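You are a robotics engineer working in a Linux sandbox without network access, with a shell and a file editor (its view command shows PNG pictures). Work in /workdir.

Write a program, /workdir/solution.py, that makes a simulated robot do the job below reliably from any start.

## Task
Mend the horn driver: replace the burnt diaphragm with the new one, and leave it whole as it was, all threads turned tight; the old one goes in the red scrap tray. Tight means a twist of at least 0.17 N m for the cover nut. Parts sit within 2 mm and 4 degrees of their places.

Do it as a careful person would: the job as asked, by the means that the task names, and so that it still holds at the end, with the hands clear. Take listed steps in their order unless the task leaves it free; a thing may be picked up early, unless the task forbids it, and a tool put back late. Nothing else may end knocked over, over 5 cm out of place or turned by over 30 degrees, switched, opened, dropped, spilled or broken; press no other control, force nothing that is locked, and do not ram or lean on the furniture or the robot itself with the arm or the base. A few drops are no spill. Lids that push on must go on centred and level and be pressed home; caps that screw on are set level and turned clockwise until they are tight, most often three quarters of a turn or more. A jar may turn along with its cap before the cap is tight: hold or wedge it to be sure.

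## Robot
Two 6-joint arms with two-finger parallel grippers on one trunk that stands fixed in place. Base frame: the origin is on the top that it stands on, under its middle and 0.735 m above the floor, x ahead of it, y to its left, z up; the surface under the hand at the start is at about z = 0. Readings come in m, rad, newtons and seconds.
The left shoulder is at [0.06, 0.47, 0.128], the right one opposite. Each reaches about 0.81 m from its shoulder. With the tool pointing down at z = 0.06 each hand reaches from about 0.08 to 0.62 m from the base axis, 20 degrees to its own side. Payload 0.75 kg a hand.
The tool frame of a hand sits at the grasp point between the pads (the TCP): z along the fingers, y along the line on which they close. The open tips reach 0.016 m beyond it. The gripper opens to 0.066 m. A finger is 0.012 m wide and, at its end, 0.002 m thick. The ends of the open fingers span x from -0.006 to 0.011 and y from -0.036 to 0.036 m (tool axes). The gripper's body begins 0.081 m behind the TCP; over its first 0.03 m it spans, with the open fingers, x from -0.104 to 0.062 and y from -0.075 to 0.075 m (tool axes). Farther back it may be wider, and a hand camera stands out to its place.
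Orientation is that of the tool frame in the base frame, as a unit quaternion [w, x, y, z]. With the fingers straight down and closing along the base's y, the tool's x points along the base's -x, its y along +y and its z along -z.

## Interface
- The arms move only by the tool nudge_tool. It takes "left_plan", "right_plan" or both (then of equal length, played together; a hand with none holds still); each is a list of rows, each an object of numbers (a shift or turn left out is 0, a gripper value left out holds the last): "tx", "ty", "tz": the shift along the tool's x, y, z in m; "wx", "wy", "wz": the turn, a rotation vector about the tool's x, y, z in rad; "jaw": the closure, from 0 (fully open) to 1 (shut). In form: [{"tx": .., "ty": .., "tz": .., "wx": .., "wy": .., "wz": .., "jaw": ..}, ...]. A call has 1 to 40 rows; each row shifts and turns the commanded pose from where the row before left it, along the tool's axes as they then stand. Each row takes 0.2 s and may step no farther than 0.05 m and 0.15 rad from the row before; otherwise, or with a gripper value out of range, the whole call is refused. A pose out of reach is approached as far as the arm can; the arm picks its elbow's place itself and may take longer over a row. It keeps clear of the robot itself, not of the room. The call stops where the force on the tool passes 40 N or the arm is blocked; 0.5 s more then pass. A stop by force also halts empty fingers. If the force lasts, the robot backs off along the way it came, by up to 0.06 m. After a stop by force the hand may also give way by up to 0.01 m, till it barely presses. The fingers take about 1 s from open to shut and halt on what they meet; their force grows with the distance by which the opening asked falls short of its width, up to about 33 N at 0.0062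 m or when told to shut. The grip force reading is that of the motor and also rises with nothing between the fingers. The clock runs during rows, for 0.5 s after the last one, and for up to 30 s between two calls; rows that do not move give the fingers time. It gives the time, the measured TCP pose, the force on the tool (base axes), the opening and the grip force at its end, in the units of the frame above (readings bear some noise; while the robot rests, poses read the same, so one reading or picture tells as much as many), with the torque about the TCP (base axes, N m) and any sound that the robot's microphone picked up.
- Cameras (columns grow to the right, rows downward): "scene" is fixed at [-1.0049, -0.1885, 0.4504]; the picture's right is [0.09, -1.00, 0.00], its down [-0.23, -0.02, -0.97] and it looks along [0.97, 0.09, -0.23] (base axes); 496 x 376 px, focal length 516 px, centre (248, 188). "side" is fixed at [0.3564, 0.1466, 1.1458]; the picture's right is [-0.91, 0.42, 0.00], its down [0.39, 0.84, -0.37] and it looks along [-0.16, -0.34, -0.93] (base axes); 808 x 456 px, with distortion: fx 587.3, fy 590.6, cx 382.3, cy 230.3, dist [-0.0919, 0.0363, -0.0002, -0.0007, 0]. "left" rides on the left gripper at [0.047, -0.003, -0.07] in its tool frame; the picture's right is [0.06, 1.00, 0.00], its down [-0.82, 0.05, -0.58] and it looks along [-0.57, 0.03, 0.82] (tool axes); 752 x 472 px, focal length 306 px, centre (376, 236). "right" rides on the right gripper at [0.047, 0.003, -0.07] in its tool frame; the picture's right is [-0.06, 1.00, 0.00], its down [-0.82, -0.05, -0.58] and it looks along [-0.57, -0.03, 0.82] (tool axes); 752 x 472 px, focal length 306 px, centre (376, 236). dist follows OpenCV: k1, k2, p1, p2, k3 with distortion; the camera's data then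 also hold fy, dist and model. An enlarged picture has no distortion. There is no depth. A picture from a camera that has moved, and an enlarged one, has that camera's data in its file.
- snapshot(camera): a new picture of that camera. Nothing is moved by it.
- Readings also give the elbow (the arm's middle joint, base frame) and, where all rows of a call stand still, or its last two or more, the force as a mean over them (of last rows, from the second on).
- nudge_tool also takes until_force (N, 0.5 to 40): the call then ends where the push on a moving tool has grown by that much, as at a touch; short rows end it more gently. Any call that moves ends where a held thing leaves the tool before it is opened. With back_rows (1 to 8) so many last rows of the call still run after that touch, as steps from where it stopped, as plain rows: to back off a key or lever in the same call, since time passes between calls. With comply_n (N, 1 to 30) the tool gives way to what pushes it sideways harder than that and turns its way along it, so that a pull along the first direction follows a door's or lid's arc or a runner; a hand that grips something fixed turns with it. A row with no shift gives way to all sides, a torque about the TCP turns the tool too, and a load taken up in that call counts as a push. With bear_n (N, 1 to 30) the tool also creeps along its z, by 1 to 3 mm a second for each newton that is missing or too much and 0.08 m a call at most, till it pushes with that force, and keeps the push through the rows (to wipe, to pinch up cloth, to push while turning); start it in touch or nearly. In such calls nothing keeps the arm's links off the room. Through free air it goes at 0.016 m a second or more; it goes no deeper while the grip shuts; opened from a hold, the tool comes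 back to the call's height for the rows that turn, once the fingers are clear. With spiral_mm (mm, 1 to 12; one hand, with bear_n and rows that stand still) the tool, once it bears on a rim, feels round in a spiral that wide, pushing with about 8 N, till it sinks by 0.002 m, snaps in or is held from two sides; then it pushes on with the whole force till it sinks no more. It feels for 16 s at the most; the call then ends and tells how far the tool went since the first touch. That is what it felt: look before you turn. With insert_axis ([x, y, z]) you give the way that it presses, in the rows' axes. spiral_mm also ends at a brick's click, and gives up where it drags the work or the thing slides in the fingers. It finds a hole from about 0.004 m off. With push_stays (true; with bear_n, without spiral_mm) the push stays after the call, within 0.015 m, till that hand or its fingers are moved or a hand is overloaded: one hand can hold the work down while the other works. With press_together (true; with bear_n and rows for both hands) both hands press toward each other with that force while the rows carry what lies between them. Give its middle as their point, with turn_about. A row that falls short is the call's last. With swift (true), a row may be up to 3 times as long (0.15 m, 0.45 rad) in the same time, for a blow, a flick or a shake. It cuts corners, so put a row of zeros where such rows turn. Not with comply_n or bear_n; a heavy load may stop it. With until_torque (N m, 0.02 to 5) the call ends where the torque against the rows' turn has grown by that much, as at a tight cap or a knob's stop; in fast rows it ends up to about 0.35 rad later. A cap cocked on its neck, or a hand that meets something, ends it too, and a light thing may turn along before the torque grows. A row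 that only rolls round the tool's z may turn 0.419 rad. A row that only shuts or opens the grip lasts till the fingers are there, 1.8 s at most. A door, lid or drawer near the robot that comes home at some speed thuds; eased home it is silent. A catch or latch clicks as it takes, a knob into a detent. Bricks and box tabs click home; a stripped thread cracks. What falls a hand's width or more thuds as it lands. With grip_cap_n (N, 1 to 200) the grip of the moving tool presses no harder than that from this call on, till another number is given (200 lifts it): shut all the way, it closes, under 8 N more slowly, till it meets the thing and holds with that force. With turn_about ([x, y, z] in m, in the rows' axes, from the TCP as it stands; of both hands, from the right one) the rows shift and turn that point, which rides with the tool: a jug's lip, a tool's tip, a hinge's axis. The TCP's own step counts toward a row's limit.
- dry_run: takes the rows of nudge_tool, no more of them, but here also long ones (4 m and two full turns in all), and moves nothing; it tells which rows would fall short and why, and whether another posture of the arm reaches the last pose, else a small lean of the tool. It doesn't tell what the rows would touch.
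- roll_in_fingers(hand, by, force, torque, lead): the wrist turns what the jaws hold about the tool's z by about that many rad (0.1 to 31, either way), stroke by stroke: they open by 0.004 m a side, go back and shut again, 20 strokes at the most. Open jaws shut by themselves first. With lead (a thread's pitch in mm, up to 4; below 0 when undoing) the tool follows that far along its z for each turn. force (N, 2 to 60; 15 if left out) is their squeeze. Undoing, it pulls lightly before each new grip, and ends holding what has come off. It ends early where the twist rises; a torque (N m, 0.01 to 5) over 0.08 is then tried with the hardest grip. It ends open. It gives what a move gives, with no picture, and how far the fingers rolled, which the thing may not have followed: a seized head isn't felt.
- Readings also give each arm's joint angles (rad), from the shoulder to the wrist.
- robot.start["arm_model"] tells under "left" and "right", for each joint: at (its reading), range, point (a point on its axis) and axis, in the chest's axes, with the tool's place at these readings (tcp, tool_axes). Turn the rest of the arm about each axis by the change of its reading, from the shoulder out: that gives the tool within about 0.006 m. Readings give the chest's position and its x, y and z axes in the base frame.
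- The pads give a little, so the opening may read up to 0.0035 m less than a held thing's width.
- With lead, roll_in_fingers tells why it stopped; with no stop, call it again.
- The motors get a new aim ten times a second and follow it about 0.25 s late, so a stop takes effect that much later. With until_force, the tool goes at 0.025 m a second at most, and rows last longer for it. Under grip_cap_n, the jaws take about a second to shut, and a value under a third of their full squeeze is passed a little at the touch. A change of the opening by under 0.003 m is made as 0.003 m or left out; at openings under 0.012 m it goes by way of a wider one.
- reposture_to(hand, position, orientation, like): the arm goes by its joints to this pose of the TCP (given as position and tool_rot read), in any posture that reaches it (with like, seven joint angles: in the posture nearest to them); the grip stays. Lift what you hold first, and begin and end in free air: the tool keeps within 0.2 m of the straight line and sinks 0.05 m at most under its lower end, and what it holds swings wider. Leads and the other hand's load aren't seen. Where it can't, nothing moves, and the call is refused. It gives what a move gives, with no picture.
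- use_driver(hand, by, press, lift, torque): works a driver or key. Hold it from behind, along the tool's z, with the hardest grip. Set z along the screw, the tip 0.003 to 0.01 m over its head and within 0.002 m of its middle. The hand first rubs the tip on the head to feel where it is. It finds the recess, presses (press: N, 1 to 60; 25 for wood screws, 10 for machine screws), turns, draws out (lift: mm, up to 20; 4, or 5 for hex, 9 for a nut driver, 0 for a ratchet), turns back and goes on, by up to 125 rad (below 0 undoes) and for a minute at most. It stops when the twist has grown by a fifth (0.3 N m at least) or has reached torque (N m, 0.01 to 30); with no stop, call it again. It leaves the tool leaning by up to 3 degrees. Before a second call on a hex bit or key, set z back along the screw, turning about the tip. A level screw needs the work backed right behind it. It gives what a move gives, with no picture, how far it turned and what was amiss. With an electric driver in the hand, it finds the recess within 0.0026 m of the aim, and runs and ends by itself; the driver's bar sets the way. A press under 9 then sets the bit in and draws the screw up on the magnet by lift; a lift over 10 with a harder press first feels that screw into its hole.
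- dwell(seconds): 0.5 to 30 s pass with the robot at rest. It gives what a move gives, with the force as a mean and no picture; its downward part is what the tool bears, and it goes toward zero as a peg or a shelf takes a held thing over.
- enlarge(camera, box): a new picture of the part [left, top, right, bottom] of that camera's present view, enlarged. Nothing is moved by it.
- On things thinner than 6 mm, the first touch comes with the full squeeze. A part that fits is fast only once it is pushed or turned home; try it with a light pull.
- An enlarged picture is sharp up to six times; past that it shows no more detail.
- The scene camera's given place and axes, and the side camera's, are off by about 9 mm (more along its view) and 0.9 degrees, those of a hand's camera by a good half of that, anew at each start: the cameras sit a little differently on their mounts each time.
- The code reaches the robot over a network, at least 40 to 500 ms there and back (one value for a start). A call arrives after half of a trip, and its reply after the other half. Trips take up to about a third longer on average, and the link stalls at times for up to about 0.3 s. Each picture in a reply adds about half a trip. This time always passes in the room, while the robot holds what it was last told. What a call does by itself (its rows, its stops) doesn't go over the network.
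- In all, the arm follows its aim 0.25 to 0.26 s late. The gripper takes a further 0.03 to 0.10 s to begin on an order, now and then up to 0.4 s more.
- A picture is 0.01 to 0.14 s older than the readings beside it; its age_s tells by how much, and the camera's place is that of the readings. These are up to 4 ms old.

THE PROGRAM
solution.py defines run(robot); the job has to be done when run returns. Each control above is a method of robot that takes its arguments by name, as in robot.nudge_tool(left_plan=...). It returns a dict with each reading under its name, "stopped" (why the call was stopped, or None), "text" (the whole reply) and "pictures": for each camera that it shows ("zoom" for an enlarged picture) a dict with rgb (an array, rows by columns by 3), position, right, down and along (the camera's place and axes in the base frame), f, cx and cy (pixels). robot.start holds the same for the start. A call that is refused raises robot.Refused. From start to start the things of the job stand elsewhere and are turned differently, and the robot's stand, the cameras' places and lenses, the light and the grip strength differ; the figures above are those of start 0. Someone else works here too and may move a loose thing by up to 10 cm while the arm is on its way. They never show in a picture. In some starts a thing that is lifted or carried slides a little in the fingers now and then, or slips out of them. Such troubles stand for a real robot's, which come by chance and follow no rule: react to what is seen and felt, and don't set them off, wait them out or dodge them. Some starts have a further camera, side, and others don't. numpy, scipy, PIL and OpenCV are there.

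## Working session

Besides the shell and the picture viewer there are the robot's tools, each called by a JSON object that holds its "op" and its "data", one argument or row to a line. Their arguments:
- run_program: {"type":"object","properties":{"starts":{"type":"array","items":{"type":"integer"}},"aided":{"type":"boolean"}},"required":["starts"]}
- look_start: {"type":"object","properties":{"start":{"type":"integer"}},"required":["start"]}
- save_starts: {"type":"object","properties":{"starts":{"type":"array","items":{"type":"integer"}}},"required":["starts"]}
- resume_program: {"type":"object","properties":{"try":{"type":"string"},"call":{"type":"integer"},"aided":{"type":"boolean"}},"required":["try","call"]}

Start 0 reads:
time_s: 0.0
left_position: [0.3955, 0.4707, 0.2036]
left_tool_rot: [-0.007, 0.001, 1.0, 0.0]
left_ft_force: [-1.0, -0.3, -0.4]
left_ft_torque: [0.0, -0.05, 0.02]
left_finger_gap: 0.066
left_finger_force: 0.0
left_joint angles: [-0.002, -0.066, 0.0, 1.731, 0.0, 1.491, -0.003]
left_elbow: [0.1, 0.4701, 0.4311]
right_position: [0.2774, -0.3136, 0.3638]
right_tool_rot: [-0.003, -0.001, 1.0, -0.004]
right_ft_force: [-0.4, 0.4, 0.4]
right_ft_torque: [0.02, -0.02, 0.01]
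right_finger_gap: 0.066
right_finger_force: 0.1
right_joint angles: [0.627, -0.199, 0.0, 1.323, -0.003, 2.028, 0.623]
right_elbow: [0.0589, -0.4701, 0.4342]
chest position: [-0.0001, -0.0001, 0.128]
chest axes: [[1.0, -0.0002, 0.0], [0.0002, 1.0, 0.0], [0.0, 0.0, 1.0]]
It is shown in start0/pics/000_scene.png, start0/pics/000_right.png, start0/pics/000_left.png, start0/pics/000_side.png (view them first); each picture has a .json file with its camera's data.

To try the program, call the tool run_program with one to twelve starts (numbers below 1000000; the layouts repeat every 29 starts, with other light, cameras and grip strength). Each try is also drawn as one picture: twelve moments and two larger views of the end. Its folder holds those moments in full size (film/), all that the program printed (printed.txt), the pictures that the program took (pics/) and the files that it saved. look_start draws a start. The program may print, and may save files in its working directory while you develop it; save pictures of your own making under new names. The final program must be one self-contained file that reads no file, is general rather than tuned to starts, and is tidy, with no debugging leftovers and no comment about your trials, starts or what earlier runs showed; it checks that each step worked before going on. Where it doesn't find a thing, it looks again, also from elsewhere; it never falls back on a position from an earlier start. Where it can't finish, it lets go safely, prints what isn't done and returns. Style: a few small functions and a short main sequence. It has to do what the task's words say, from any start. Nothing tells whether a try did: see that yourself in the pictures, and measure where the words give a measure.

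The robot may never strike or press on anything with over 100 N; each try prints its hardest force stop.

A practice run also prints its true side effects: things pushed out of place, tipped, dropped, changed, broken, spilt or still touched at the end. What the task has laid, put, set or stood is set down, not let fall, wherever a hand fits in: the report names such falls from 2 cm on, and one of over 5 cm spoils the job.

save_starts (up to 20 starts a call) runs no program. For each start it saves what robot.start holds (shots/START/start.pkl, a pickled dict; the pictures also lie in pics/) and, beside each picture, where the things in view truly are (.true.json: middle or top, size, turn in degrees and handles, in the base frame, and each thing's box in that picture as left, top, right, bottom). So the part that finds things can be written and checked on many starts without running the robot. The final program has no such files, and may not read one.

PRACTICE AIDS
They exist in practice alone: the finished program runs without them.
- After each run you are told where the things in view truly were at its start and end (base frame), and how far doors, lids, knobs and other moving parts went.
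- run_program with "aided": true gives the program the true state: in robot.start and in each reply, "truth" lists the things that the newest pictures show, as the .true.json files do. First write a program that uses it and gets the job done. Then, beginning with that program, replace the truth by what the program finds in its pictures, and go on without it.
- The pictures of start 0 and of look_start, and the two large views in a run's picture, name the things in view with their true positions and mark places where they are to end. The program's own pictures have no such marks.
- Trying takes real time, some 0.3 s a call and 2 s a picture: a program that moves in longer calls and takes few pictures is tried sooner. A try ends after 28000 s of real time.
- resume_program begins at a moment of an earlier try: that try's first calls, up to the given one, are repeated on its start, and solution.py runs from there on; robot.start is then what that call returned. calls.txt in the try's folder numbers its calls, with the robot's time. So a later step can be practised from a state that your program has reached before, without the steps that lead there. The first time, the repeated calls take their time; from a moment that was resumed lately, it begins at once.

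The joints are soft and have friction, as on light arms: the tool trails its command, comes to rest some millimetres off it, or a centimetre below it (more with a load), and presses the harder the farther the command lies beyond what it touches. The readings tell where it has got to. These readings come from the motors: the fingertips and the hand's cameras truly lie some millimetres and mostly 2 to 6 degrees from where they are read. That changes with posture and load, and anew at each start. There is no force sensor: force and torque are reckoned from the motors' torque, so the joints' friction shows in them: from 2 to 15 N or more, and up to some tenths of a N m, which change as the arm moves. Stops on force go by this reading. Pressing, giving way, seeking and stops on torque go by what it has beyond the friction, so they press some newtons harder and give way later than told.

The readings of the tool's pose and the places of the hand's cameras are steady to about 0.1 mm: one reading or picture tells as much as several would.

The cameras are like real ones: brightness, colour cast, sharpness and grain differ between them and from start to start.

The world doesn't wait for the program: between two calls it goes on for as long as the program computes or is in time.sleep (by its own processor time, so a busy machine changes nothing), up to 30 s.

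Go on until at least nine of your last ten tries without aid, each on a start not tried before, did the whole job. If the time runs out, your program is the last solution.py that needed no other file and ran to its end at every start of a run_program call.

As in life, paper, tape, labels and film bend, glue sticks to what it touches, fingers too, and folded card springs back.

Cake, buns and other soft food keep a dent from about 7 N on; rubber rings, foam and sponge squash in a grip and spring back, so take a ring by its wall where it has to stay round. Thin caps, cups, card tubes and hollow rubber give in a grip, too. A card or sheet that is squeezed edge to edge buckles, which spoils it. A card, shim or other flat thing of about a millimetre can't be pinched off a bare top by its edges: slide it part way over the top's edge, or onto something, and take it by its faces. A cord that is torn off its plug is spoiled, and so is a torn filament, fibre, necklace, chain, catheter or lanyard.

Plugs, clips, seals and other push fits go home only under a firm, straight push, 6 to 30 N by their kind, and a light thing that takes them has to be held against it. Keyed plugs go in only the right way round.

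```bash
cd /workdir; ls -laR . | head -50; cat start0/pics/*.json | head -150; nproc; free -g; python3 -V
```

```text
.:
total 16
drwxr-xr-x  4 agent agent 4096 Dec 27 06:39 .
drwxr-xr-x 22 root  root  4096 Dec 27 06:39 ..
drwxr-xr-x  2 agent agent 4096 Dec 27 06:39 pics
drwxr-xr-x  3 agent agent 4096 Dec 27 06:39 start0

./pics:
total 8
drwxr-xr-x 2 agent agent 4096 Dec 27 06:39 .
drwxr-xr-x 4 agent agent 4096 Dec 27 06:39 ..

./start0:
total 12
drwxr-xr-x 3 agent agent 4096 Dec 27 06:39 .
drwxr-xr-x 4 agent agent 4096 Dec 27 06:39 ..
drwxr-xr-x 2 agent agent 4096 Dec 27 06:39 pics

./start0/pics:
total 1900
drwxr-xr-x 2 agent agent   4096 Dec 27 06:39 .
drwxr-xr-x 3 agent agent   4096 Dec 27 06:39 ..
-rw-r--r-- 1 agent agent    194 Jan  1  1970 000_left.json
-rw-r--r-- 1 agent agent 514521 Jan  1  1970 000_left.png
-rw-r--r-- 1 agent agent    199 Jan  1  1970 000_right.json
-rw-r--r-- 1 agent agent 540109 Jan  1  1970 000_right.png
-rw-r--r-- 1 agent agent    197 Jan  1  1970 000_scene.json
-rw-r--r-- 1 agent agent 294923 Jan  1  1970 000_scene.png
-rw-r--r-- 1 agent agent    276 Jan  1  1970 000_side.json
-rw-r--r-- 1 agent agent 564004 Jan  1  1970 000_side.png
{"position": [0.349, 0.4676, 0.2738], "right": [-0.0563, 0.9985, 0.001], "down": [0.8244, 0.046, 0.564], "along": [0.5631, 0.0326, -0.8258], "f": 306.5, "cx": 376.0, "cy": 236.0, "age_s": 0.017}{"position": [0.2297, -0.3106, 0.4349], "right": [0.0605, 0.9982, -0.0085], "down": [0.8203, -0.0449, 0.57], "along": [0.5686, -0.0415, -0.8216], "f": 306.5, "cx": 376.0, "cy": 236.0, "age_s": 0.041}{"position": [-1.0049, -0.1885, 0.4504], "right": [0.0926, -0.9957, 0.0], "down": [-0.226, -0.021, -0.9739], "along": [0.9697, 0.0902, -0.227], "f": 516.5, "cx": 248.0, "cy": 188.0, "age_s": 0.091}{"position": [0.3564, 0.1466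, 1.1458], "right": [-0.9053, 0.4248, 0.0], "down": [0.3943, 0.8403, -0.3719], "along": [-0.158, -0.3367, -0.9283], "f": 587.3, "cx": 382.3, "cy": 230.3, "fy": 590.6, "dist": [-0.0919, 0.0363, -0.0002, -0.0007, 0], "model": "radial", "age_s": 0.06}2
               total        used        free      shared  buff/cache   available
Mem:               3           0           3           0           0           3
Swap:              0           0           0
Python 3.13.15
```

View /workdir/start0/pics/000_scene.png

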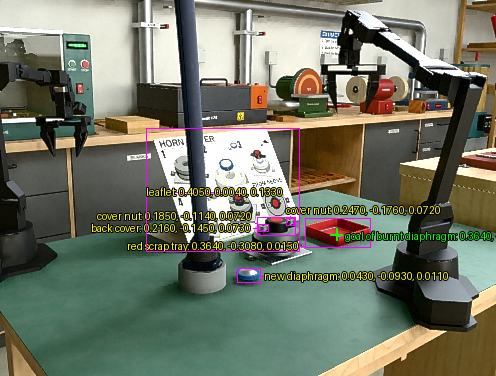

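View /workdir/start0/pics/000_right.png

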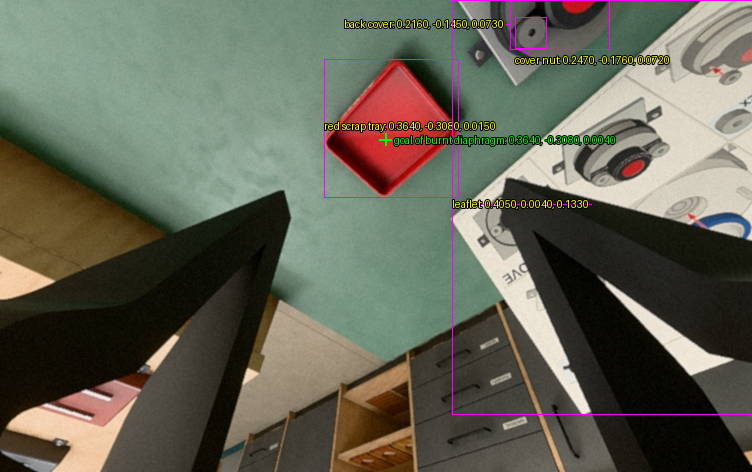

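View /workdir/start0/pics/000_left.png

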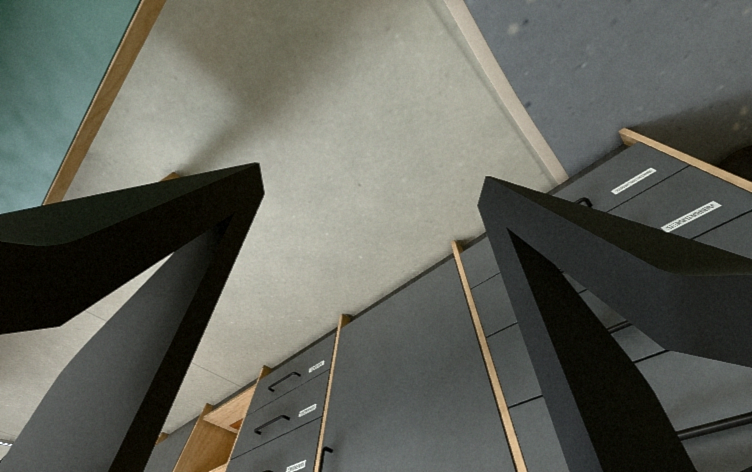

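View /workdir/start0/pics/000_side.png

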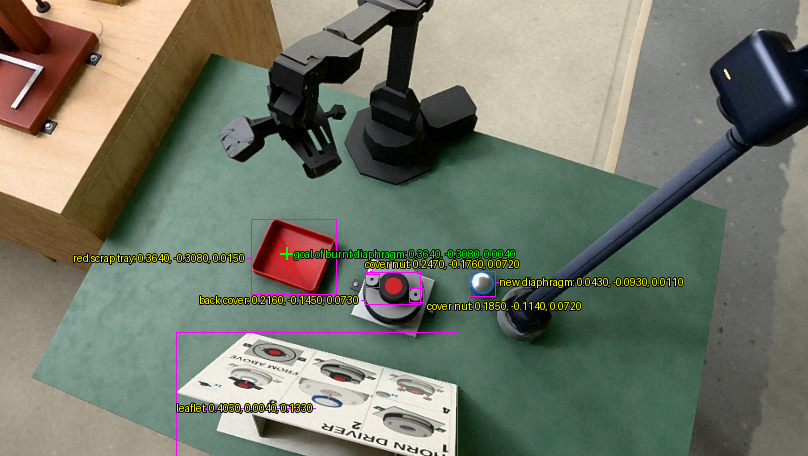

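{"op": "save_starts", "data": {
  "starts": [0,1,2,3,4,5,6,7,8,9,10,11,12,13,14,15,16,17,18,19]
}}

```text
shots/0: start.pkl, pics/000_scene.true.json, pics/000_right.true.json, pics/000_left.true.json, pics/000_side.true.json
shots/1: start.pkl, pics/000_scene.true.json, pics/000_right.true.json, pics/000_left.true.json, pics/000_side.true.json
shots/2: start.pkl, pics/000_scene.true.json, pics/000_right.true.json, pics/000_left.true.json, pics/000_side.true.json
shots/3: start.pkl, pics/000_scene.true.json, pics/000_right.true.json, pics/000_left.true.json, pics/000_side.true.json
shots/4: start.pkl, pics/000_scene.true.json, pics/000_right.true.json, pics/000_left.true.json, pics/000_side.true.json
shots/5: start.pkl, pics/000_scene.true.json, pics/000_right.true.json, pics/000_left.true.json, pics/000_side.true.json
shots/6: start.pkl, pics/000_scene.true.json, pics/000_right.true.json, pics/000_left.true.json, pics/000_side.true.json
shots/7: start.pkl, pics/000_scene.true.json, pics/000_right.true.json, pics/000_left.true.json, pics/000_side.true.json
shots/8: start.pkl, pics/000_scene.true.json, pics/000_right.true.json, pics/000_left.true.json, pics/000_side.true.json
shots/9: start.pkl, pics/000_scene.true.json, pics/000_right.true.json, pics/000_left.true.json, pics/000_side.true.json
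shots/10: start.pkl, pics/000_scene.true.json, pics/000_right.true.json, pics/000_left.true.json, pics/000_side.true.json
shots/11: start.pkl, pics/000_scene.true.json, pics/000_right.true.json, pics/000_left.true.json, pics/000_side.true.json
shots/12: start.pkl, pics/000_scene.true.json, pics/000_right.true.json, pics/000_left.true.json, pics/000_side.true.json
shots/13: start.pkl, pics/000_scene.true.json, pics/000_right.true.json, pics/000_left.true.json, pics/000_side.true.json
shots/14: start.pkl, pics/000_scene.true.json, pics/000_right.true.json, pics/000_left.true.json, pics/000_side.true.json
shots/15: start.pkl, pics/000_scene.true.json, pics/000_right.true.json, pics/000_left.true.json, pics/000_side.true.json
shots/16: start.pkl, pics/000_scene.true.json, pics/000_right.true.json, pics/000_left.true.json, pics/000_side.true.json
shots/17: start.pkl, pics/000_scene.true.json, pics/000_right.true.json, pics/000_left.true.json, pics/000_side.true.json
shots/18: start.pkl, pics/000_scene.true.json, pics/000_right.true.json, pics/000_left.true.json, pics/000_side.true.json
shots/19: start.pkl, pics/000_scene.true.json, pics/000_right.true.json, pics/000_left.true.json, pics/000_side.true.json
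```

{"op": "save_starts", "data": {
  "starts": [20,21,22,23,24,25,26,27,28]
}}

```text
shots/20: start.pkl, pics/000_scene.true.json, pics/000_right.true.json, pics/000_left.true.json, pics/000_side.true.json
shots/21: start.pkl, pics/000_scene.true.json, pics/000_right.true.json, pics/000_left.true.json, pics/000_side.true.json
shots/22: start.pkl, pics/000_scene.true.json, pics/000_right.true.json, pics/000_left.true.json, pics/000_side.true.json
shots/23: start.pkl, pics/000_scene.true.json, pics/000_right.true.json, pics/000_left.true.json, pics/000_side.true.json
shots/24: start.pkl, pics/000_scene.true.json, pics/000_right.true.json, pics/000_left.true.json, pics/000_side.true.json
shots/25: start.pkl, pics/000_scene.true.json, pics/000_right.true.json, pics/000_left.true.json, pics/000_side.true.json
shots/26: start.pkl, pics/000_scene.true.json, pics/000_right.true.json, pics/000_left.true.json, pics/000_side.true.json
shots/27: start.pkl, pics/000_scene.true.json, pics/000_right.true.json, pics/000_left.true.json, pics/000_side.true.json
shots/28: start.pkl, pics/000_scene.true.json, pics/000_right.true.json, pics/000_left.true.json, pics/000_side.true.json
```

```bash
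cd /workdir; ls shots/0 shots/0/pics; cat shots/0/pics/*.true.json; echo; python3 -c "
import pickle,numpy as np
s=pickle.load(open('shots/0/start.pkl','rb'))
def show(d,ind=0):
    for k,v in d.items():
        if isinstance(v,dict):
            print(' '*ind+k); show(v,ind+2)
        elif isinstance(v,np.ndarray) and v.size>20: print(' '*ind+k,v.shape)
        else: print(' '*ind+k,repr(v))
show(s)
"; pip list 2>/dev/null
```

```text
shots/0:
pics
start.pkl

shots/0/pics:
000_left.json
000_left.png
000_left.true.json
000_right.json
000_right.png
000_right.true.json
000_scene.json
000_scene.png
000_scene.true.json
000_side.json
000_side.png
000_side.true.json
{"time_s": 0.0, "things": [{"name": "new diaphragm", "centre": [0.043, -0.093, 0.011], "size": [0.05, 0.05, 0.022], "yaw": -90.0, "tilt": 0, "foot_top_z": [0.0, 0.023]}, {"name": "back cover", "centre": [0.216, -0.145, 0.073], "size": [0.108, 0.058, 0.026], "yaw": -45.0, "tilt": 0, "foot_top_z": [0.06, 0.086]}, {"name": "cover nut", "centre": [0.185, -0.114, 0.072], "size": [0.025, 0.025, 0.013], "yaw": -45.0, "tilt": 0, "foot_top_z": [0.066, 0.079]}, {"name": "cover nut", "centre": [0.247, -0.176, 0.072], "size": [0.025, 0.025, 0.013], "yaw": -45.0, "tilt": 0, "foot_top_z": [0.066, 0.079]}, {"name": "red scrap tray", "top": [0.364, -0.308, 0.004], "size": [0.128, 0.108], "yaw": -45.0}, {"name": "red scrap tray", "centre": [0.364, -0.308, 0.015], "size": [0.14, 0.12, 0.03], "yaw": -45.0, "tilt": 0, "foot_top_z": [0.0, 0.03]}, {"name": "leaflet", "centre": [0.405, 0.004, 0.133], "size": [0.42, 0.193, 0.265], "yaw": -39.0, "tilt": 0, "foot_top_z": [0.0, 0.265]}]}{"time_s": 0.0, "things": [{"name": "new diaphragm", "centre": [0.043, -0.093, 0.011], "size": [0.05, 0.05, 0.022], "yaw": -90.0, "tilt": 0, "foot_top_z": [0.0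, 0.023]}, {"name": "back cover", "centre": [0.216, -0.145, 0.073], "size": [0.108, 0.058, 0.026], "yaw": -45.0, "tilt": 0, "foot_top_z": [0.06, 0.086], "box": [510, 0, 609, 49]}, {"name": "cover nut", "centre": [0.185, -0.114, 0.072], "size": [0.025, 0.025, 0.013], "yaw": -45.0, "tilt": 0, "foot_top_z": [0.066, 0.079]}, {"name": "cover nut", "centre": [0.247, -0.176, 0.072], "size": [0.025, 0.025, 0.013], "yaw": -45.0, "tilt": 0, "foot_top_z": [0.066, 0.079], "box": [515, 17, 546, 48]}, {"name": "red scrap tray", "top": [0.364, -0.308, 0.004], "size": [0.128, 0.108], "yaw": -45.0}, {"name": "red scrap tray", "centre": [0.364, -0.308, 0.015], "size": [0.14, 0.12, 0.03], "yaw": -45.0, "tilt": 0, "foot_top_z": [0.0, 0.03], "box": [324, 59, 458, 197]}, {"name": "leaflet", "centre": [0.405, 0.004, 0.133], "size": [0.42, 0.193, 0.265], "yaw": -39.0, "tilt": 0, "foot_top_z": [0.0, 0.265], "box": [452, 0, 752, 414]}]}{"time_s": 0.0, "things": [{"name": "new diaphragm", "centre": [0.043, -0.093, 0.011], "size": [0.05, 0.05, 0.022], "yaw": -90.0, "tilt": 0, "foot_top_z": [0.0, 0.023], "box": [237, 268, 260, 282]}, {"name": "back cover", "centre": [0.216, -0.145, 0.073], "size": [0.108, 0.058, 0.026], "yaw": -45.0, "tilt": 0, "foot_top_z": [0.06, 0.086], "box": [257, 217, 295, 235]}, {"name": "cover nut", "centre": [0.185, -0.114, 0.072], "size": [0.025, 0.025, 0.013], "yaw": -45.0, "tilt": 0, "foot_top_z": [0.066, 0.079], "box": [258, 224, 268, 231]}, {"name": "cover nut", "centre": [0.247, -0.176, 0.072], "size": [0.025, 0.025, 0.013], "yaw": -45.0, "tilt": 0, "foot_top_z": [0.066, 0.079], "box": [286, 218, 294, 225]}, {"name": "red scrap tray", "top": [0.364, -0.308, 0.004], "size": [0.128, 0.108], "yaw": -45.0}, {"name": "red scrap tray", "centre": [0.364, -0.308, 0.015], "size":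 [0.14, 0.12, 0.03], "yaw": -45.0, "tilt": 0, "foot_top_z": [0.0, 0.03], "box": [305, 218, 370, 247]}, {"name": "leaflet", "centre": [0.405, 0.004, 0.133], "size": [0.42, 0.193, 0.265], "yaw": -39.0, "tilt": 0, "foot_top_z": [0.0, 0.265], "box": [146, 128, 299, 251]}]}{"time_s": 0.0, "things": [{"name": "new diaphragm", "centre": [0.043, -0.093, 0.011], "size": [0.05, 0.05, 0.022], "yaw": -90.0, "tilt": 0, "foot_top_z": [0.0, 0.023], "box": [469, 271, 495, 296]}, {"name": "back cover", "centre": [0.216, -0.145, 0.073], "size": [0.108, 0.058, 0.026], "yaw": -45.0, "tilt": 0, "foot_top_z": [0.06, 0.086], "box": [365, 272, 420, 304]}, {"name": "cover nut", "centre": [0.185, -0.114, 0.072], "size": [0.025, 0.025, 0.013], "yaw": -45.0, "tilt": 0, "foot_top_z": [0.066, 0.079], "box": [409, 288, 423, 302]}, {"name": "cover nut", "centre": [0.247, -0.176, 0.072], "size": [0.025, 0.025, 0.013], "yaw": -45.0, "tilt": 0, "foot_top_z": [0.066, 0.079], "box": [365, 274, 379, 287]}, {"name": "red scrap tray", "top": [0.364, -0.308, 0.004], "size": [0.128, 0.108], "yaw": -45.0}, {"name": "red scrap tray", "centre": [0.364, -0.308, 0.015], "size": [0.14, 0.12, 0.03], "yaw": -45.0, "tilt": 0, "foot_top_z": [0.0, 0.03], "box": [251, 219, 336, 294]}, {"name": "leaflet", "centre": [0.405, 0.004, 0.133], "size": [0.42, 0.193, 0.265], "yaw": -39.0, "tilt": 0, "foot_top_z": [0.0, 0.265], "box": [176, 332, 457, 482]}]}
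stopped None
text 'time_s: 0.0\nleft_position: [0.3955, 0.4707, 0.2036]\nleft_tool_rot: [-0.007, 0.001, 1.0, 0.0]\nleft_ft_force: [-1.0, -0.3, -0.4]\nleft_ft_torque: [0.0, -0.05, 0.02]\nleft_finger_gap: 0.066\nleft_finger_force: 0.0\nleft_joint angles: [-0.002, -0.066, 0.0, 1.731, 0.0, 1.491, -0.003]\nleft_elbow: [0.1, 0.4701, 0.4311]\nright_position: [0.2774, -0.3136, 0.3638]\nright_tool_rot: [-0.003, -0.001, 1.0, -0.004]\nright_ft_force: [-0.4, 0.4, 0.4]\nright_ft_torque: [0.02, -0.02, 0.01]\nright_finger_gap: 0.066\nright_finger_force: 0.1\nright_joint angles: [0.627, -0.199, 0.0, 1.323, -0.003, 2.028, 0.623]\nright_elbow: [0.0589, -0.4701, 0.4342]\nchest position: [-0.0001, -0.0001, 0.128]\nchest axes: [[1.0, -0.0002, 0.0], [0.0002, 1.0, 0.0], [0.0, 0.0, 1.0]]'
time_s 0.0
left_position [0.3955, 0.4707, 0.2036]
left_tool_rot [-0.007, 0.001, 1.0, 0.0]
left_ft_force [-1.0, -0.3, -0.4]
left_ft_torque [0.0, -0.05, 0.02]
left_finger_gap 0.066
left_finger_force 0.0
left_joint angles [-0.002, -0.066, 0.0, 1.731, 0.0, 1.491, -0.003]
left_elbow [0.1, 0.4701, 0.4311]
right_position [0.2774, -0.3136, 0.3638]
right_tool_rot [-0.003, -0.001, 1.0, -0.004]
right_ft_force [-0.4, 0.4, 0.4]
right_ft_torque [0.02, -0.02, 0.01]
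right_finger_gap 0.066
right_finger_force 0.1
right_joint angles [0.627, -0.199, 0.0, 1.323, -0.003, 2.028, 0.623]
right_elbow [0.0589, -0.4701, 0.4342]
chest position [-0.0001, -0.0001, 0.128]
chest axes [[1.0, -0.0002, 0.0], [0.0002, 1.0, 0.0], [0.0, 0.0, 1.0]]
pictures
  scene
    position array([-1.0049, -0.1885,  0.4504])
    right array([ 0.0926, -0.9957,  0.    ])
    down array([-0.226 , -0.021 , -0.9739])
    along array([ 0.9697,  0.0902, -0.227 ])
    f 516.5
    cx 248.0
    cy 188.0
    age_s 0.091
    rgb (376, 496, 3)
  right
    position array([ 0.2297, -0.3106,  0.4349])
    right array([ 0.0605,  0.9982, -0.0085])
    down array([ 0.8203, -0.0449,  0.57  ])
    along array([ 0.5686, -0.0415, -0.8216])
    f 306.5
    cx 376.0
    cy 236.0
    age_s 0.041
    rgb (472, 752, 3)
  left
    position array([0.349 , 0.4676, 0.2738])
    right array([-0.0563,  0.9985,  0.001 ])
    down array([0.8244, 0.046 , 0.564 ])
    along array([ 0.5631,  0.0326, -0.8258])
    f 306.5
    cx 376.0
    cy 236.0
    age_s 0.017
    rgb (472, 752, 3)
  side
    position array([0.3564, 0.1466, 1.1458])
    right array([-0.9053,  0.4248,  0.    ])
    down array([ 0.3943,  0.8403, -0.3719])
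    along array([-0.158 , -0.3367, -0.9283])
    f 587.3
    cx 382.3
    cy 230.3
    fy 590.6
    dist array([-0.0919,  0.0363, -0.0002, -0.0007,  0.    ])
    model 'radial'
    age_s 0.06
    rgb (456, 808, 3)
arm_model
  left
    at [-0.00192, -0.06667, 0.0, 1.73119, 0.00017, 1.49121, -0.00349]
    range [[-3.05433, 3.05433], [-1.81514, 1.22173], [0.0, 0.0], [0.03491, 3.10669], [-3.05433, 3.05433], [-1.8326, 2.19911], [-3.05433, 3.05433]]
    point [[0.06, 0.47, -0.048], [0.06, 0.47, 0.0], [0.06, 0.47, 0.0], [0.0994, 0.4701, 0.3033], [0.2986, 0.4705, 0.2846], [0.3981, 0.4707, 0.2752], [0.3966, 0.4706, 0.1705]]
    axis [[0.0, 0.0, -1.0], [-0.002, 1.0, 0.0], [0.0, 0.0, 0.0], [-0.002, 1.0, 0.0], [-0.9956, -0.0019, 0.0937], [-0.002, 1.0, -0.0002], [0.0142, 0.0002, 0.9999]]
    slides [False, False, False, False, False, False, False]
    tcp [0.3954, 0.4706, 0.0755]
    tool_axes [[-0.9999, 0.0007, 0.0134], [0.0007, 1.0, -0.0002], [-0.0134, -0.0002, -0.9999]]
  right
    at [0.6264, -0.19809, 0.0, 1.32244, -0.00279, 2.02825, 0.62221]
    range [[-3.05433, 3.05433], [-1.81514, 1.22173], [0.0, 0.0], [0.03491, 3.10669], [-3.05433, 3.05433], [-1.8326, 2.19911], [-3.05433, 3.05433]]
    point [[0.06, -0.47, -0.048], [0.06, -0.47, 0.0], [0.06, -0.47, 0.0], [0.0594, -0.4704, 0.3059], [0.2056, -0.3647, 0.3922], [0.2787, -0.3118, 0.4354], [0.2779, -0.3127, 0.3307]]
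    axis [[0.0, 0.0, 1.0], [-0.5862, 0.8102, 0.0], [0.0, 0.0, 0.0], [-0.5862, 0.8102, 0.0], [0.7308, 0.5287, 0.4318], [-0.5852, 0.8109, -0.0026], [-0.0074, -0.0085, -0.9999]]
    slides [False, False, False, False, False, False, False]
    tcp [0.2773, -0.3135, 0.2357]
    tool_axes [[-1.0, -0.002, 0.0066], [-0.0021, 1.0, -0.0085], [-0.0066, -0.0085, -0.9999]]
```

```bash
cd /workdir; python3 -c "
import json,glob,pickle
for s in range(29):
    t=json.load(open(f'shots/{s}/pics/000_scene.true.json'))
    st=pickle.load(open(f'shots/{s}/start.pkl','rb'))
    print(s, 'L',st['left_position'],'R',st['right_position'], list(st['pictures']), 'scene',st['pictures']['scene']['position'],st['pictures']['scene']['rgb'].shape, st['pictures']['right']['rgb'].shape, st['pictures']['right']['f'])
    for x in t['things']:
        if 'centre' in x: print('     ',x['name'],x['centre'],x['size'],x['yaw'],x.get('foot_top_z'))
"; python3 -c "import cv2,scipy,PIL,numpy; print(cv2.__version__,scipy.__version__,PIL.__version__,numpy.__version__)"; python3 -c "import matplotlib"; python3 -c "import torch"; which gcc
```

```text
0 L [0.3955, 0.4707, 0.2036] R [0.2774, -0.3136, 0.3638] ['scene', 'right', 'left', 'side'] scene [-1.0049 -0.1885  0.4504] (376, 496, 3) (472, 752, 3) 306.5
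      new diaphragm [0.043, -0.093, 0.011] [0.05, 0.05, 0.022] -90.0 [0.0, 0.023]
      back cover [0.216, -0.145, 0.073] [0.108, 0.058, 0.026] -45.0 [0.06, 0.086]
      cover nut [0.185, -0.114, 0.072] [0.025, 0.025, 0.013] -45.0 [0.066, 0.079]
      cover nut [0.247, -0.176, 0.072] [0.025, 0.025, 0.013] -45.0 [0.066, 0.079]
      red scrap tray [0.364, -0.308, 0.015] [0.14, 0.12, 0.03] -45.0 [0.0, 0.03]
      leaflet [0.405, 0.004, 0.133] [0.42, 0.193, 0.265] -39.0 [0.0, 0.265]
1 L [0.3954, 0.4705, 0.2033] R [0.2581, -0.3298, 0.3517] ['scene', 'right', 'left', 'side'] scene [-0.6453  0.1655  0.4549] (376, 496, 3) (472, 752, 3) 306.5
      new diaphragm [0.077, -0.173, 0.011] [0.05, 0.05, 0.022] 44.0 [0.0, 0.023]
      back cover [0.216, -0.145, 0.073] [0.108, 0.058, 0.026] -45.0 [0.06, 0.086]
      cover nut [0.185, -0.114, 0.072] [0.025, 0.025, 0.013] -45.0 [0.066, 0.079]
      cover nut [0.247, -0.176, 0.072] [0.025, 0.025, 0.013] -45.0 [0.066, 0.079]
      red scrap tray [0.364, -0.308, 0.015] [0.14, 0.12, 0.03] -45.0 [0.0, 0.03]
      leaflet [0.411, -0.016, 0.133] [0.42, 0.193, 0.265] -53.0 [0.0, 0.265]
2 L [0.3962, 0.4705, 0.2618] R [0.3271, -0.3502, 0.266] ['scene', 'right', 'left', 'side'] scene [ 0.4119 -1.3588  0.3844] (376, 496, 3) (472, 752, 3) 306.5
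      new diaphragm [0.096, -0.213, 0.011] [0.05, 0.05, 0.022] 26.0 [0.0, 0.023]
      back cover [0.145, -0.074, 0.073] [0.108, 0.058, 0.026] -45.0 [0.06, 0.086]
      cover nut [0.114, -0.043, 0.072] [0.025, 0.025, 0.013] -45.0 [0.066, 0.079]
      cover nut [0.176, -0.105, 0.072] [0.025, 0.025, 0.013] -45.0 [0.066, 0.079]
      red scrap tray [0.293, -0.237, 0.015] [0.14, 0.12, 0.03] -45.0 [0.0, 0.03]
      leaflet [0.363, 0.055, 0.133] [0.42, 0.193, 0.265] -49.0 [0.0, 0.265]
3 L [0.3952, 0.4703, 0.2034] R [0.2757, -0.3152, 0.3517] ['scene', 'right', 'left', 'side'] scene [ 0.3003 -1.0136  0.3632] (376, 496, 3) (472, 752, 3) 306.5
      new diaphragm [0.054, -0.098, 0.011] [0.05, 0.05, 0.022] 47.0 [0.0, 0.023]
      back cover [0.216, -0.145, 0.073] [0.108, 0.058, 0.026] -45.0 [0.06, 0.086]
      cover nut [0.185, -0.114, 0.072] [0.025, 0.025, 0.013] -45.0 [0.066, 0.079]
      cover nut [0.247, -0.176, 0.072] [0.025, 0.025, 0.013] -45.0 [0.066, 0.079]
      red scrap tray [0.364, -0.308, 0.015] [0.14, 0.12, 0.03] -45.0 [0.0, 0.03]
      leaflet [0.406, 0.0, 0.133] [0.42, 0.193, 0.265] -46.0 [0.0, 0.265]
4 L [0.3967, 0.4698, 0.2797] R [0.3811, -0.435, 0.286] ['scene', 'right', 'left', 'side'] scene [-0.6889  0.0875  0.4971] (376, 496, 3) (472, 752, 3) 306.5
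      new diaphragm [0.02, -0.187, 0.011] [0.05, 0.05, 0.022] -57.0 [0.0, 0.023]
      back cover [0.145, -0.074, 0.073] [0.108, 0.058, 0.026] -45.0 [0.06, 0.086]
      cover nut [0.114, -0.043, 0.072] [0.025, 0.025, 0.013] -45.0 [0.066, 0.079]
      cover nut [0.176, -0.105, 0.072] [0.025, 0.025, 0.013] -45.0 [0.066, 0.079]
      red scrap tray [0.293, -0.237, 0.015] [0.14, 0.12, 0.03] -45.0 [0.0, 0.03]
      leaflet [0.29, 0.098, 0.133] [0.42, 0.193, 0.265] -52.0 [0.0, 0.265]
5 L [0.3954, 0.4704, 0.203] R [0.269, -0.3208, 0.3584] ['scene', 'right', 'left', 'side'] scene [ 0.3623 -0.9565  0.5056] (376, 496, 3) (472, 752, 3) 306.5
      new diaphragm [0.069, -0.08, 0.011] [0.05, 0.05, 0.022] 102.0 [0.0, 0.023]
      back cover [0.216, -0.145, 0.073] [0.108, 0.058, 0.026] -45.0 [0.06, 0.086]
      cover nut [0.185, -0.114, 0.072] [0.025, 0.025, 0.013] -45.0 [0.066, 0.079]
      cover nut [0.247, -0.176, 0.072] [0.025, 0.025, 0.013] -45.0 [0.066, 0.079]
      red scrap tray [0.364, -0.308, 0.015] [0.14, 0.12, 0.03] -45.0 [0.0, 0.03]
      leaflet [0.424, 0.007, 0.133] [0.42, 0.193, 0.265] -47.0 [0.0, 0.265]
6 L [0.3966, 0.4708, 0.279] R [0.3649, -0.4156, 0.2849] ['scene', 'right', 'left', 'side'] scene [-0.6113 -0.0398  0.5551] (376, 496, 3) (472, 752, 3) 306.5
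      new diaphragm [0.071, -0.105, 0.011] [0.05, 0.05, 0.022] 69.0 [0.0, 0.023]
      back cover [0.216, -0.145, 0.073] [0.108, 0.058, 0.026] -45.0 [0.06, 0.086]
      cover nut [0.185, -0.114, 0.072] [0.025, 0.025, 0.013] -45.0 [0.066, 0.079]
      cover nut [0.247, -0.176, 0.072] [0.025, 0.025, 0.013] -45.0 [0.066, 0.079]
      red scrap tray [0.364, -0.308, 0.015] [0.14, 0.12, 0.03] -45.0 [0.0, 0.03]
      leaflet [0.439, -0.043, 0.133] [0.42, 0.193, 0.265] -35.0 [0.0, 0.265]
7 L [0.3952, 0.471, 0.203] R [0.2568, -0.3774, 0.3693] ['scene', 'right', 'left', 'side'] scene [ 0.3088 -0.9242  0.542 ] (376, 496, 3) (472, 752, 3) 306.5
      new diaphragm [0.018, -0.1, 0.011] [0.05, 0.05, 0.022] -148.0 [0.0, 0.023]
      back cover [0.145, -0.074, 0.073] [0.108, 0.058, 0.026] -45.0 [0.06, 0.086]
      cover nut [0.114, -0.043, 0.072] [0.025, 0.025, 0.013] -45.0 [0.066, 0.079]
      cover nut [0.176, -0.105, 0.072] [0.025, 0.025, 0.013] -45.0 [0.066, 0.079]
      red scrap tray [0.293, -0.237, 0.015] [0.14, 0.12, 0.03] -45.0 [0.0, 0.03]
8 L [0.3969, 0.4695, 0.3005] R [0.2779, -0.3124, 0.3068] ['scene', 'right', 'left', 'side'] scene [ 0.4454 -1.3009  0.4578] (376, 496, 3) (472, 752, 3) 306.5
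      new diaphragm [0.118, -0.027, 0.011] [0.05, 0.05, 0.022] -136.0 [0.0, 0.023]
      back cover [0.216, -0.145, 0.073] [0.108, 0.058, 0.026] -45.0 [0.06, 0.086]
      cover nut [0.185, -0.114, 0.072] [0.025, 0.025, 0.013] -45.0 [0.066, 0.079]
      cover nut [0.247, -0.176, 0.072] [0.025, 0.025, 0.013] -45.0 [0.066, 0.079]
      red scrap tray [0.364, -0.308, 0.015] [0.14, 0.12, 0.03] -45.0 [0.0, 0.03]
      leaflet [0.356, 0.068, 0.133] [0.42, 0.193, 0.265] -49.0 [0.0, 0.265]
9 L [0.3968, 0.471, 0.2812] R [0.3781, -0.4417, 0.2868] ['scene', 'right', 'left', 'side'] scene [-0.5988  0.0672  0.4204] (376, 496, 3) (472, 752, 3) 306.5
      new diaphragm [0.132, -0.044, 0.011] [0.05, 0.05, 0.022] 147.0 [0.0, 0.023]
      back cover [0.216, -0.145, 0.073] [0.108, 0.058, 0.026] -45.0 [0.06, 0.086]
      cover nut [0.185, -0.114, 0.072] [0.025, 0.025, 0.013] -45.0 [0.066, 0.079]
      cover nut [0.247, -0.176, 0.072] [0.025, 0.025, 0.013] -45.0 [0.066, 0.079]
      red scrap tray [0.364, -0.308, 0.015] [0.14, 0.12, 0.03] -45.0 [0.0, 0.03]
10 L [0.3008, 0.4697, 0.3252] R [0.2797, -0.3114, 0.3336] ['scene', 'right', 'left', 'side'] scene [ 0.2538 -1.0202  0.398 ] (376, 496, 3) (472, 752, 3) 306.5
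      new diaphragm [0.05, -0.104, 0.011] [0.05, 0.05, 0.022] 60.0 [0.0, 0.023]
      back cover [0.216, -0.145, 0.073] [0.108, 0.058, 0.026] -45.0 [0.06, 0.086]
      cover nut [0.185, -0.114, 0.072] [0.025, 0.025, 0.013] -45.0 [0.066, 0.079]
      cover nut [0.247, -0.176, 0.072] [0.025, 0.025, 0.013] -45.0 [0.066, 0.079]
      red scrap tray [0.364, -0.308, 0.015] [0.14, 0.12, 0.03] -45.0 [0.0, 0.03]
      leaflet [0.449, -0.037, 0.133] [0.42, 0.193, 0.265] -43.0 [0.0, 0.265]
11 L [0.3006, 0.4693, 0.3155] R [0.29, -0.3019, 0.3205] ['scene', 'right', 'left', 'side'] scene [ 0.2832 -0.9208  0.5324] (376, 496, 3) (472, 752, 3) 306.5
      new diaphragm [0.109, -0.049, 0.011] [0.05, 0.05, 0.022] -87.0 [0.0, 0.023]
      back cover [0.216, -0.145, 0.073] [0.108, 0.058, 0.026] -45.0 [0.06, 0.086]
      cover nut [0.185, -0.114, 0.072] [0.025, 0.025, 0.013] -45.0 [0.066, 0.079]
      cover nut [0.247, -0.176, 0.072] [0.025, 0.025, 0.013] -45.0 [0.066, 0.079]
      red scrap tray [0.364, -0.308, 0.015] [0.14, 0.12, 0.03] -45.0 [0.0, 0.03]
      leaflet [0.378, -0.054, 0.133] [0.42, 0.193, 0.265] -44.0 [0.0, 0.265]
12 L [0.3955, 0.4704, 0.2034] R [0.2843, -0.3067, 0.351] ['scene', 'right', 'left', 'side'] scene [-0.6855  0.0715  0.3828] (376, 496, 3) (472, 752, 3) 306.5
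      new diaphragm [0.044, -0.125, 0.011] [0.05, 0.05, 0.022] -153.0 [0.0, 0.023]
      back cover [0.145, -0.074, 0.073] [0.108, 0.058, 0.026] -45.0 [0.06, 0.086]
      cover nut [0.114, -0.043, 0.072] [0.025, 0.025, 0.013] -45.0 [0.066, 0.079]
      cover nut [0.176, -0.105, 0.072] [0.025, 0.025, 0.013] -45.0 [0.066, 0.079]
      red scrap tray [0.293, -0.237, 0.015] [0.14, 0.12, 0.03] -45.0 [0.0, 0.03]
      leaflet [0.398, 0.01, 0.133] [0.42, 0.193, 0.265] -33.0 [0.0, 0.265]
13 L [0.3966, 0.4706, 0.269] R [0.2585, -0.3675, 0.2756] ['scene', 'right', 'left', 'side'] scene [ 0.3077 -1.2503  0.6276] (376, 496, 3) (472, 752, 3) 306.5
      new diaphragm [0.12, -0.029, 0.011] [0.05, 0.05, 0.022] -67.0 [0.0, 0.023]
      back cover [0.216, -0.145, 0.073] [0.108, 0.058, 0.026] -45.0 [0.06, 0.086]
      cover nut [0.185, -0.114, 0.072] [0.025, 0.025, 0.013] -45.0 [0.066, 0.079]
      cover nut [0.247, -0.176, 0.072] [0.025, 0.025, 0.013] -45.0 [0.066, 0.079]
      red scrap tray [0.364, -0.308, 0.015] [0.14, 0.12, 0.03] -45.0 [0.0, 0.03]
      leaflet [0.316, 0.092, 0.133] [0.42, 0.193, 0.265] -58.0 [0.0, 0.265]
14 L [0.3963, 0.4704, 0.2667] R [0.2703, -0.4213, 0.2718] ['scene', 'right', 'left', 'side'] scene [-1.0366  0.207   0.4805] (376, 496, 3) (472, 752, 3) 306.5
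      new diaphragm [0.089, -0.228, 0.011] [0.05, 0.05, 0.022] -108.0 [0.0, 0.023]
      back cover [0.145, -0.074, 0.073] [0.108, 0.058, 0.026] -45.0 [0.06, 0.086]
      cover nut [0.114, -0.043, 0.072] [0.025, 0.025, 0.013] -45.0 [0.066, 0.079]
      cover nut [0.176, -0.105, 0.072] [0.025, 0.025, 0.013] -45.0 [0.066, 0.079]
      red scrap tray [0.293, -0.237, 0.015] [0.14, 0.12, 0.03] -45.0 [0.0, 0.03]
15 L [0.3954, 0.4695, 0.2034] R [0.304, -0.4426, 0.3457] ['scene', 'right', 'left', 'side'] scene [-0.6178 -0.1445  0.5351] (376, 496, 3) (472, 752, 3) 306.5
      new diaphragm [0.069, -0.112, 0.011] [0.05, 0.05, 0.022] 42.0 [0.0, 0.023]
      back cover [0.216, -0.145, 0.073] [0.108, 0.058, 0.026] -45.0 [0.06, 0.086]
      cover nut [0.185, -0.114, 0.072] [0.025, 0.025, 0.013] -45.0 [0.066, 0.079]
      cover nut [0.247, -0.176, 0.072] [0.025, 0.025, 0.013] -45.0 [0.066, 0.079]
      red scrap tray [0.364, -0.308, 0.015] [0.14, 0.12, 0.03] -45.0 [0.0, 0.03]
16 L [0.397, 0.4696, 0.2889] R [0.2883, -0.355, 0.2941] ['scene', 'right', 'left', 'side'] scene [ 0.5725 -1.2569  0.5758] (376, 496, 3) (472, 752, 3) 306.5
      new diaphragm [0.095, -0.182, 0.011] [0.05, 0.05, 0.022] 78.0 [0.0, 0.023]
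      back cover [0.145, -0.074, 0.073] [0.108, 0.058, 0.026] -45.0 [0.06, 0.086]
      cover nut [0.114, -0.043, 0.072] [0.025, 0.025, 0.013] -45.0 [0.066, 0.079]
      cover nut [0.176, -0.105, 0.072] [0.025, 0.025, 0.013] -45.0 [0.066, 0.079]
      red scrap tray [0.293, -0.237, 0.015] [0.14, 0.12, 0.03] -45.0 [0.0, 0.03]
      leaflet [0.352, 0.025, 0.133] [0.42, 0.193, 0.265] -38.0 [0.0, 0.265]
17 L [0.3008, 0.4704, 0.3246] R [0.3017, -0.4022, 0.339] ['scene', 'right', 'left', 'side'] scene [-0.9222  0.102   0.7115] (376, 496, 3) (472, 752, 3) 306.5
      new diaphragm [0.102, -0.042, 0.011] [0.05, 0.05, 0.022] -10.0 [0.0, 0.023]
      back cover [0.216, -0.145, 0.073] [0.108, 0.058, 0.026] -45.0 [0.06, 0.086]
      cover nut [0.185, -0.114, 0.072] [0.025, 0.025, 0.013] -45.0 [0.066, 0.079]
      cover nut [0.247, -0.176, 0.072] [0.025, 0.025, 0.013] -45.0 [0.066, 0.079]
      red scrap tray [0.364, -0.308, 0.015] [0.14, 0.12, 0.03] -45.0 [0.0, 0.03]
18 L [0.3962, 0.469, 0.2687] R [0.2978, -0.4218, 0.2747] ['scene', 'right', 'left', 'side'] scene [-0.6206 -0.0148  0.3583] (376, 496, 3) (472, 752, 3) 306.5
      new diaphragm [0.109, -0.026, 0.011] [0.05, 0.05, 0.022] 1.0 [0.0, 0.023]
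      back cover [0.216, -0.145, 0.073] [0.108, 0.058, 0.026] -45.0 [0.06, 0.086]
      cover nut [0.185, -0.114, 0.072] [0.025, 0.025, 0.013] -45.0 [0.066, 0.079]
      cover nut [0.247, -0.176, 0.072] [0.025, 0.025, 0.013] -45.0 [0.066, 0.079]
      red scrap tray [0.364, -0.308, 0.015] [0.14, 0.12, 0.03] -45.0 [0.0, 0.03]
19 L [0.3007, 0.4697, 0.3249] R [0.2719, -0.3175, 0.3417] ['scene', 'right', 'left', 'side'] scene [ 0.444  -1.3583  0.5523] (376, 496, 3) (472, 752, 3) 306.5
      new diaphragm [0.019, -0.139, 0.011] [0.05, 0.05, 0.022] -87.0 [0.0, 0.023]
      back cover [0.216, -0.145, 0.073] [0.108, 0.058, 0.026] -45.0 [0.06, 0.086]
      cover nut [0.185, -0.114, 0.072] [0.025, 0.025, 0.013] -45.0 [0.066, 0.079]
      cover nut [0.247, -0.176, 0.072] [0.025, 0.025, 0.013] -45.0 [0.066, 0.079]
      red scrap tray [0.364, -0.308, 0.015] [0.14, 0.12, 0.03] -45.0 [0.0, 0.03]
      leaflet [0.368, 0.003, 0.133] [0.42, 0.193, 0.265] -39.0 [0.0, 0.265]
20 L [0.3957, 0.4694, 0.2034] R [0.2827, -0.309, 0.3555] ['scene', 'right', 'left', 'side'] scene [ 0.3061 -0.9453  0.5276] (376, 496, 3) (472, 752, 3) 306.5
      new diaphragm [0.072, -0.187, 0.011] [0.05, 0.05, 0.022] 132.0 [0.0, 0.023]
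      back cover [0.145, -0.074, 0.073] [0.108, 0.058, 0.026] -45.0 [0.06, 0.086]
      cover nut [0.114, -0.043, 0.072] [0.025, 0.025, 0.013] -45.0 [0.066, 0.079]
      cover nut [0.176, -0.105, 0.072] [0.025, 0.025, 0.013] -45.0 [0.066, 0.079]
      red scrap tray [0.293, -0.237, 0.015] [0.14, 0.12, 0.03] -45.0 [0.0, 0.03]
21 L [0.397, 0.4703, 0.2964] R [0.3102, -0.3534, 0.3018] ['scene', 'right', 'left', 'side'] scene [-0.5936 -0.2333  0.3682] (376, 496, 3) (472, 752, 3) 306.5
      new diaphragm [0.118, -0.049, 0.011] [0.05, 0.05, 0.022] -25.0 [0.0, 0.023]
      back cover [0.216, -0.145, 0.073] [0.108, 0.058, 0.026] -45.0 [0.06, 0.086]
      cover nut [0.185, -0.114, 0.072] [0.025, 0.025, 0.013] -45.0 [0.066, 0.079]
      cover nut [0.247, -0.176, 0.072] [0.025, 0.025, 0.013] -45.0 [0.066, 0.079]
      red scrap tray [0.364, -0.308, 0.015] [0.14, 0.12, 0.03] -45.0 [0.0, 0.03]
      leaflet [0.393, -0.018, 0.133] [0.42, 0.193, 0.265] -30.0 [0.0, 0.265]
22 L [0.3955, 0.471, 0.2034] R [0.3051, -0.3617, 0.3466] ['scene', 'right', 'left', 'side'] scene [ 0.3171 -1.2891  0.6968] (376, 496, 3) (472, 752, 3) 306.5
      new diaphragm [0.038, -0.184, 0.011] [0.05, 0.05, 0.022] 132.0 [0.0, 0.023]
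      back cover [0.145, -0.074, 0.073] [0.108, 0.058, 0.026] -45.0 [0.06, 0.086]
      cover nut [0.114, -0.043, 0.072] [0.025, 0.025, 0.013] -45.0 [0.066, 0.079]
      cover nut [0.176, -0.105, 0.072] [0.025, 0.025, 0.013] -45.0 [0.066, 0.079]
      red scrap tray [0.293, -0.237, 0.015] [0.14, 0.12, 0.03] -45.0 [0.0, 0.03]
      leaflet [0.38, -0.002, 0.133] [0.42, 0.193, 0.265] -57.0 [0.0, 0.265]
23 L [0.3009, 0.4698, 0.3251] R [0.3415, -0.4219, 0.3335] ['scene', 'right', 'left', 'side'] scene [ 0.1976 -1.0394  0.4733] (376, 496, 3) (472, 752, 3) 306.5
      new diaphragm [0.059, -0.182, 0.011] [0.05, 0.05, 0.022] -81.0 [0.0, 0.023]
      back cover [0.145, -0.074, 0.073] [0.108, 0.058, 0.026] -45.0 [0.06, 0.086]
      cover nut [0.114, -0.043, 0.072] [0.025, 0.025, 0.013] -45.0 [0.066, 0.079]
      cover nut [0.176, -0.105, 0.072] [0.025, 0.025, 0.013] -45.0 [0.066, 0.079]
      red scrap tray [0.293, -0.237, 0.015] [0.14, 0.12, 0.03] -45.0 [0.0, 0.03]
24 L [0.3001, 0.4698, 0.3111] R [0.2664, -0.3798, 0.316] ['scene', 'right', 'left', 'side'] scene [ 0.2989 -0.9874  0.471 ] (376, 496, 3) (472, 752, 3) 306.5
      new diaphragm [0.043, -0.188, 0.011] [0.05, 0.05, 0.022] 131.0 [0.0, 0.023]
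      back cover [0.145, -0.074, 0.073] [0.108, 0.058, 0.026] -45.0 [0.06, 0.086]
      cover nut [0.114, -0.043, 0.072] [0.025, 0.025, 0.013] -45.0 [0.066, 0.079]
      cover nut [0.176, -0.105, 0.072] [0.025, 0.025, 0.013] -45.0 [0.066, 0.079]
      red scrap tray [0.293, -0.237, 0.015] [0.14, 0.12, 0.03] -45.0 [0.0, 0.03]
25 L [0.3972, 0.4694, 0.2901] R [0.2803, -0.4315, 0.2955] ['scene', 'right', 'left', 'side'] scene [-1.0556 -0.2127  0.5234] (376, 496, 3) (472, 752, 3) 306.5
      new diaphragm [0.023, -0.178, 0.011] [0.05, 0.05, 0.022] 91.0 [0.0, 0.023]
      back cover [0.145, -0.074, 0.073] [0.108, 0.058, 0.026] -45.0 [0.06, 0.086]
      cover nut [0.114, -0.043, 0.072] [0.025, 0.025, 0.013] -45.0 [0.066, 0.079]
      cover nut [0.176, -0.105, 0.072] [0.025, 0.025, 0.013] -45.0 [0.066, 0.079]
      red scrap tray [0.293, -0.237, 0.015] [0.14, 0.12, 0.03] -45.0 [0.0, 0.03]
      leaflet [0.196, 0.153, 0.133] [0.42, 0.193, 0.265] -33.0 [0.0, 0.265]
26 L [0.3006, 0.4698, 0.3253] R [0.288, -0.3034, 0.3357] ['scene', 'right', 'left', 'side'] scene [ 0.3607 -0.9564  0.4052] (376, 496, 3) (472, 752, 3) 306.5
      new diaphragm [0.357, -0.153, 0.011] [0.05, 0.05, 0.022] 130.0 [0.0, 0.023]
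      back cover [0.216, -0.145, 0.073] [0.108, 0.058, 0.026] -45.0 [0.06, 0.086]
      cover nut [0.185, -0.114, 0.072] [0.025, 0.025, 0.013] -45.0 [0.066, 0.079]
      cover nut [0.247, -0.176, 0.072] [0.025, 0.025, 0.013] -45.0 [0.066, 0.079]
      red scrap tray [0.364, -0.308, 0.015] [0.14, 0.12, 0.03] -45.0 [0.0, 0.03]
      leaflet [0.4, 0.039, 0.133] [0.42, 0.193, 0.265] -47.0 [0.0, 0.265]
27 L [0.3968, 0.4705, 0.2932] R [0.3261, -0.4657, 0.2998] ['scene', 'right', 'left', 'side'] scene [ 0.2349 -1.0302  0.4786] (376, 496, 3) (472, 752, 3) 306.5
      new diaphragm [0.078, -0.175, 0.011] [0.05, 0.05, 0.022] -63.0 [0.0, 0.023]
      back cover [0.216, -0.145, 0.073] [0.108, 0.058, 0.026] -45.0 [0.06, 0.086]
      cover nut [0.185, -0.114, 0.072] [0.025, 0.025, 0.013] -45.0 [0.066, 0.079]
      cover nut [0.247, -0.176, 0.072] [0.025, 0.025, 0.013] -45.0 [0.066, 0.079]
      red scrap tray [0.364, -0.308, 0.015] [0.14, 0.12, 0.03] -45.0 [0.0, 0.03]
28 L [0.3967, 0.4696, 0.2677] R [0.3306, -0.4831, 0.274] ['scene', 'right', 'left', 'side'] scene [ 0.4463 -1.0624  0.4929] (376, 496, 3) (472, 752, 3) 306.5
      new diaphragm [0.071, -0.238, 0.011] [0.05, 0.05, 0.022] -2.0 [0.0, 0.023]
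      back cover [0.145, -0.074, 0.073] [0.108, 0.058, 0.026] -45.0 [0.06, 0.086]
      cover nut [0.114, -0.043, 0.072] [0.025, 0.025, 0.013] -45.0 [0.066, 0.079]
      cover nut [0.176, -0.105, 0.072] [0.025, 0.025, 0.013] -45.0 [0.066, 0.079]
      red scrap tray [0.293, -0.237, 0.015] [0.14, 0.12, 0.03] -45.0 [0.0, 0.03]
4.12.0 1.16.1 12.3.0 2.3.5Traceback (most recent call last):
  File "<string>", line 1, in <module>
    import matplotlib
ModuleNotFoundError: No module named 'matplotlib'
Traceback (most recent call last):
  File "<string>", line 1, in <module>
    import torch
ModuleNotFoundError: No module named 'torch'
which: no gcc in (/usr/local/sbin:/usr/local/bin:/usr/sbin:/usr/bin:/sbin:/bin)
```

```bash
cd /workdir; mkdir -p v; cat > mont.py <<'E'
import sys,cv2,numpy as np
def mont(files,out,cols,scale=1.0,labels=None):
    ims=[cv2.imread(f) if isinstance(f,str) else f for f in files]
    h=max(i.shape[0] for i in ims); w=max(i.shape[1] for i in ims)
    rows=(len(ims)+cols-1)//cols
    M=np.zeros((rows*h,cols*w,3),np.uint8)
    for k,i in enumerate(ims):
        i=i.copy()
        lab=labels[k] if labels else (files[k][-30:] if isinstance(files[k],str) else str(k))
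        cv2.putText(i,lab,(4,16),0,0.5,(0,255,255),1)
        M[k//cols*h:k//cols*h+i.shape[0],k%cols*w:k%cols*w+i.shape[1]]=i
    if scale!=1: M=cv2.resize(M,None,fx=scale,fy=scale,interpolation=cv2.INTER_AREA)
    cv2.imwrite(out,M)
if __name__=='__main__':
    mont(sys.argv[4:],sys.argv[1],int(sys.argv[2]),float(sys.argv[3]))
E
python3 mont.py v/a.png 4 1 shots/{1,2,3,4,5,6,7,8,9,10,11,12}/pics/000_scene.png; python3 mont.py v/b.png 3 0.85 shots/{1,2,3,4,5,6,7,8,9}/pics/000_side.png;  python3 mont.py v/c.png 3 0.85 shots/{1,2,3,4,5,6,7,8,9}/pics/000_right.png
```

```text
(no output)
```

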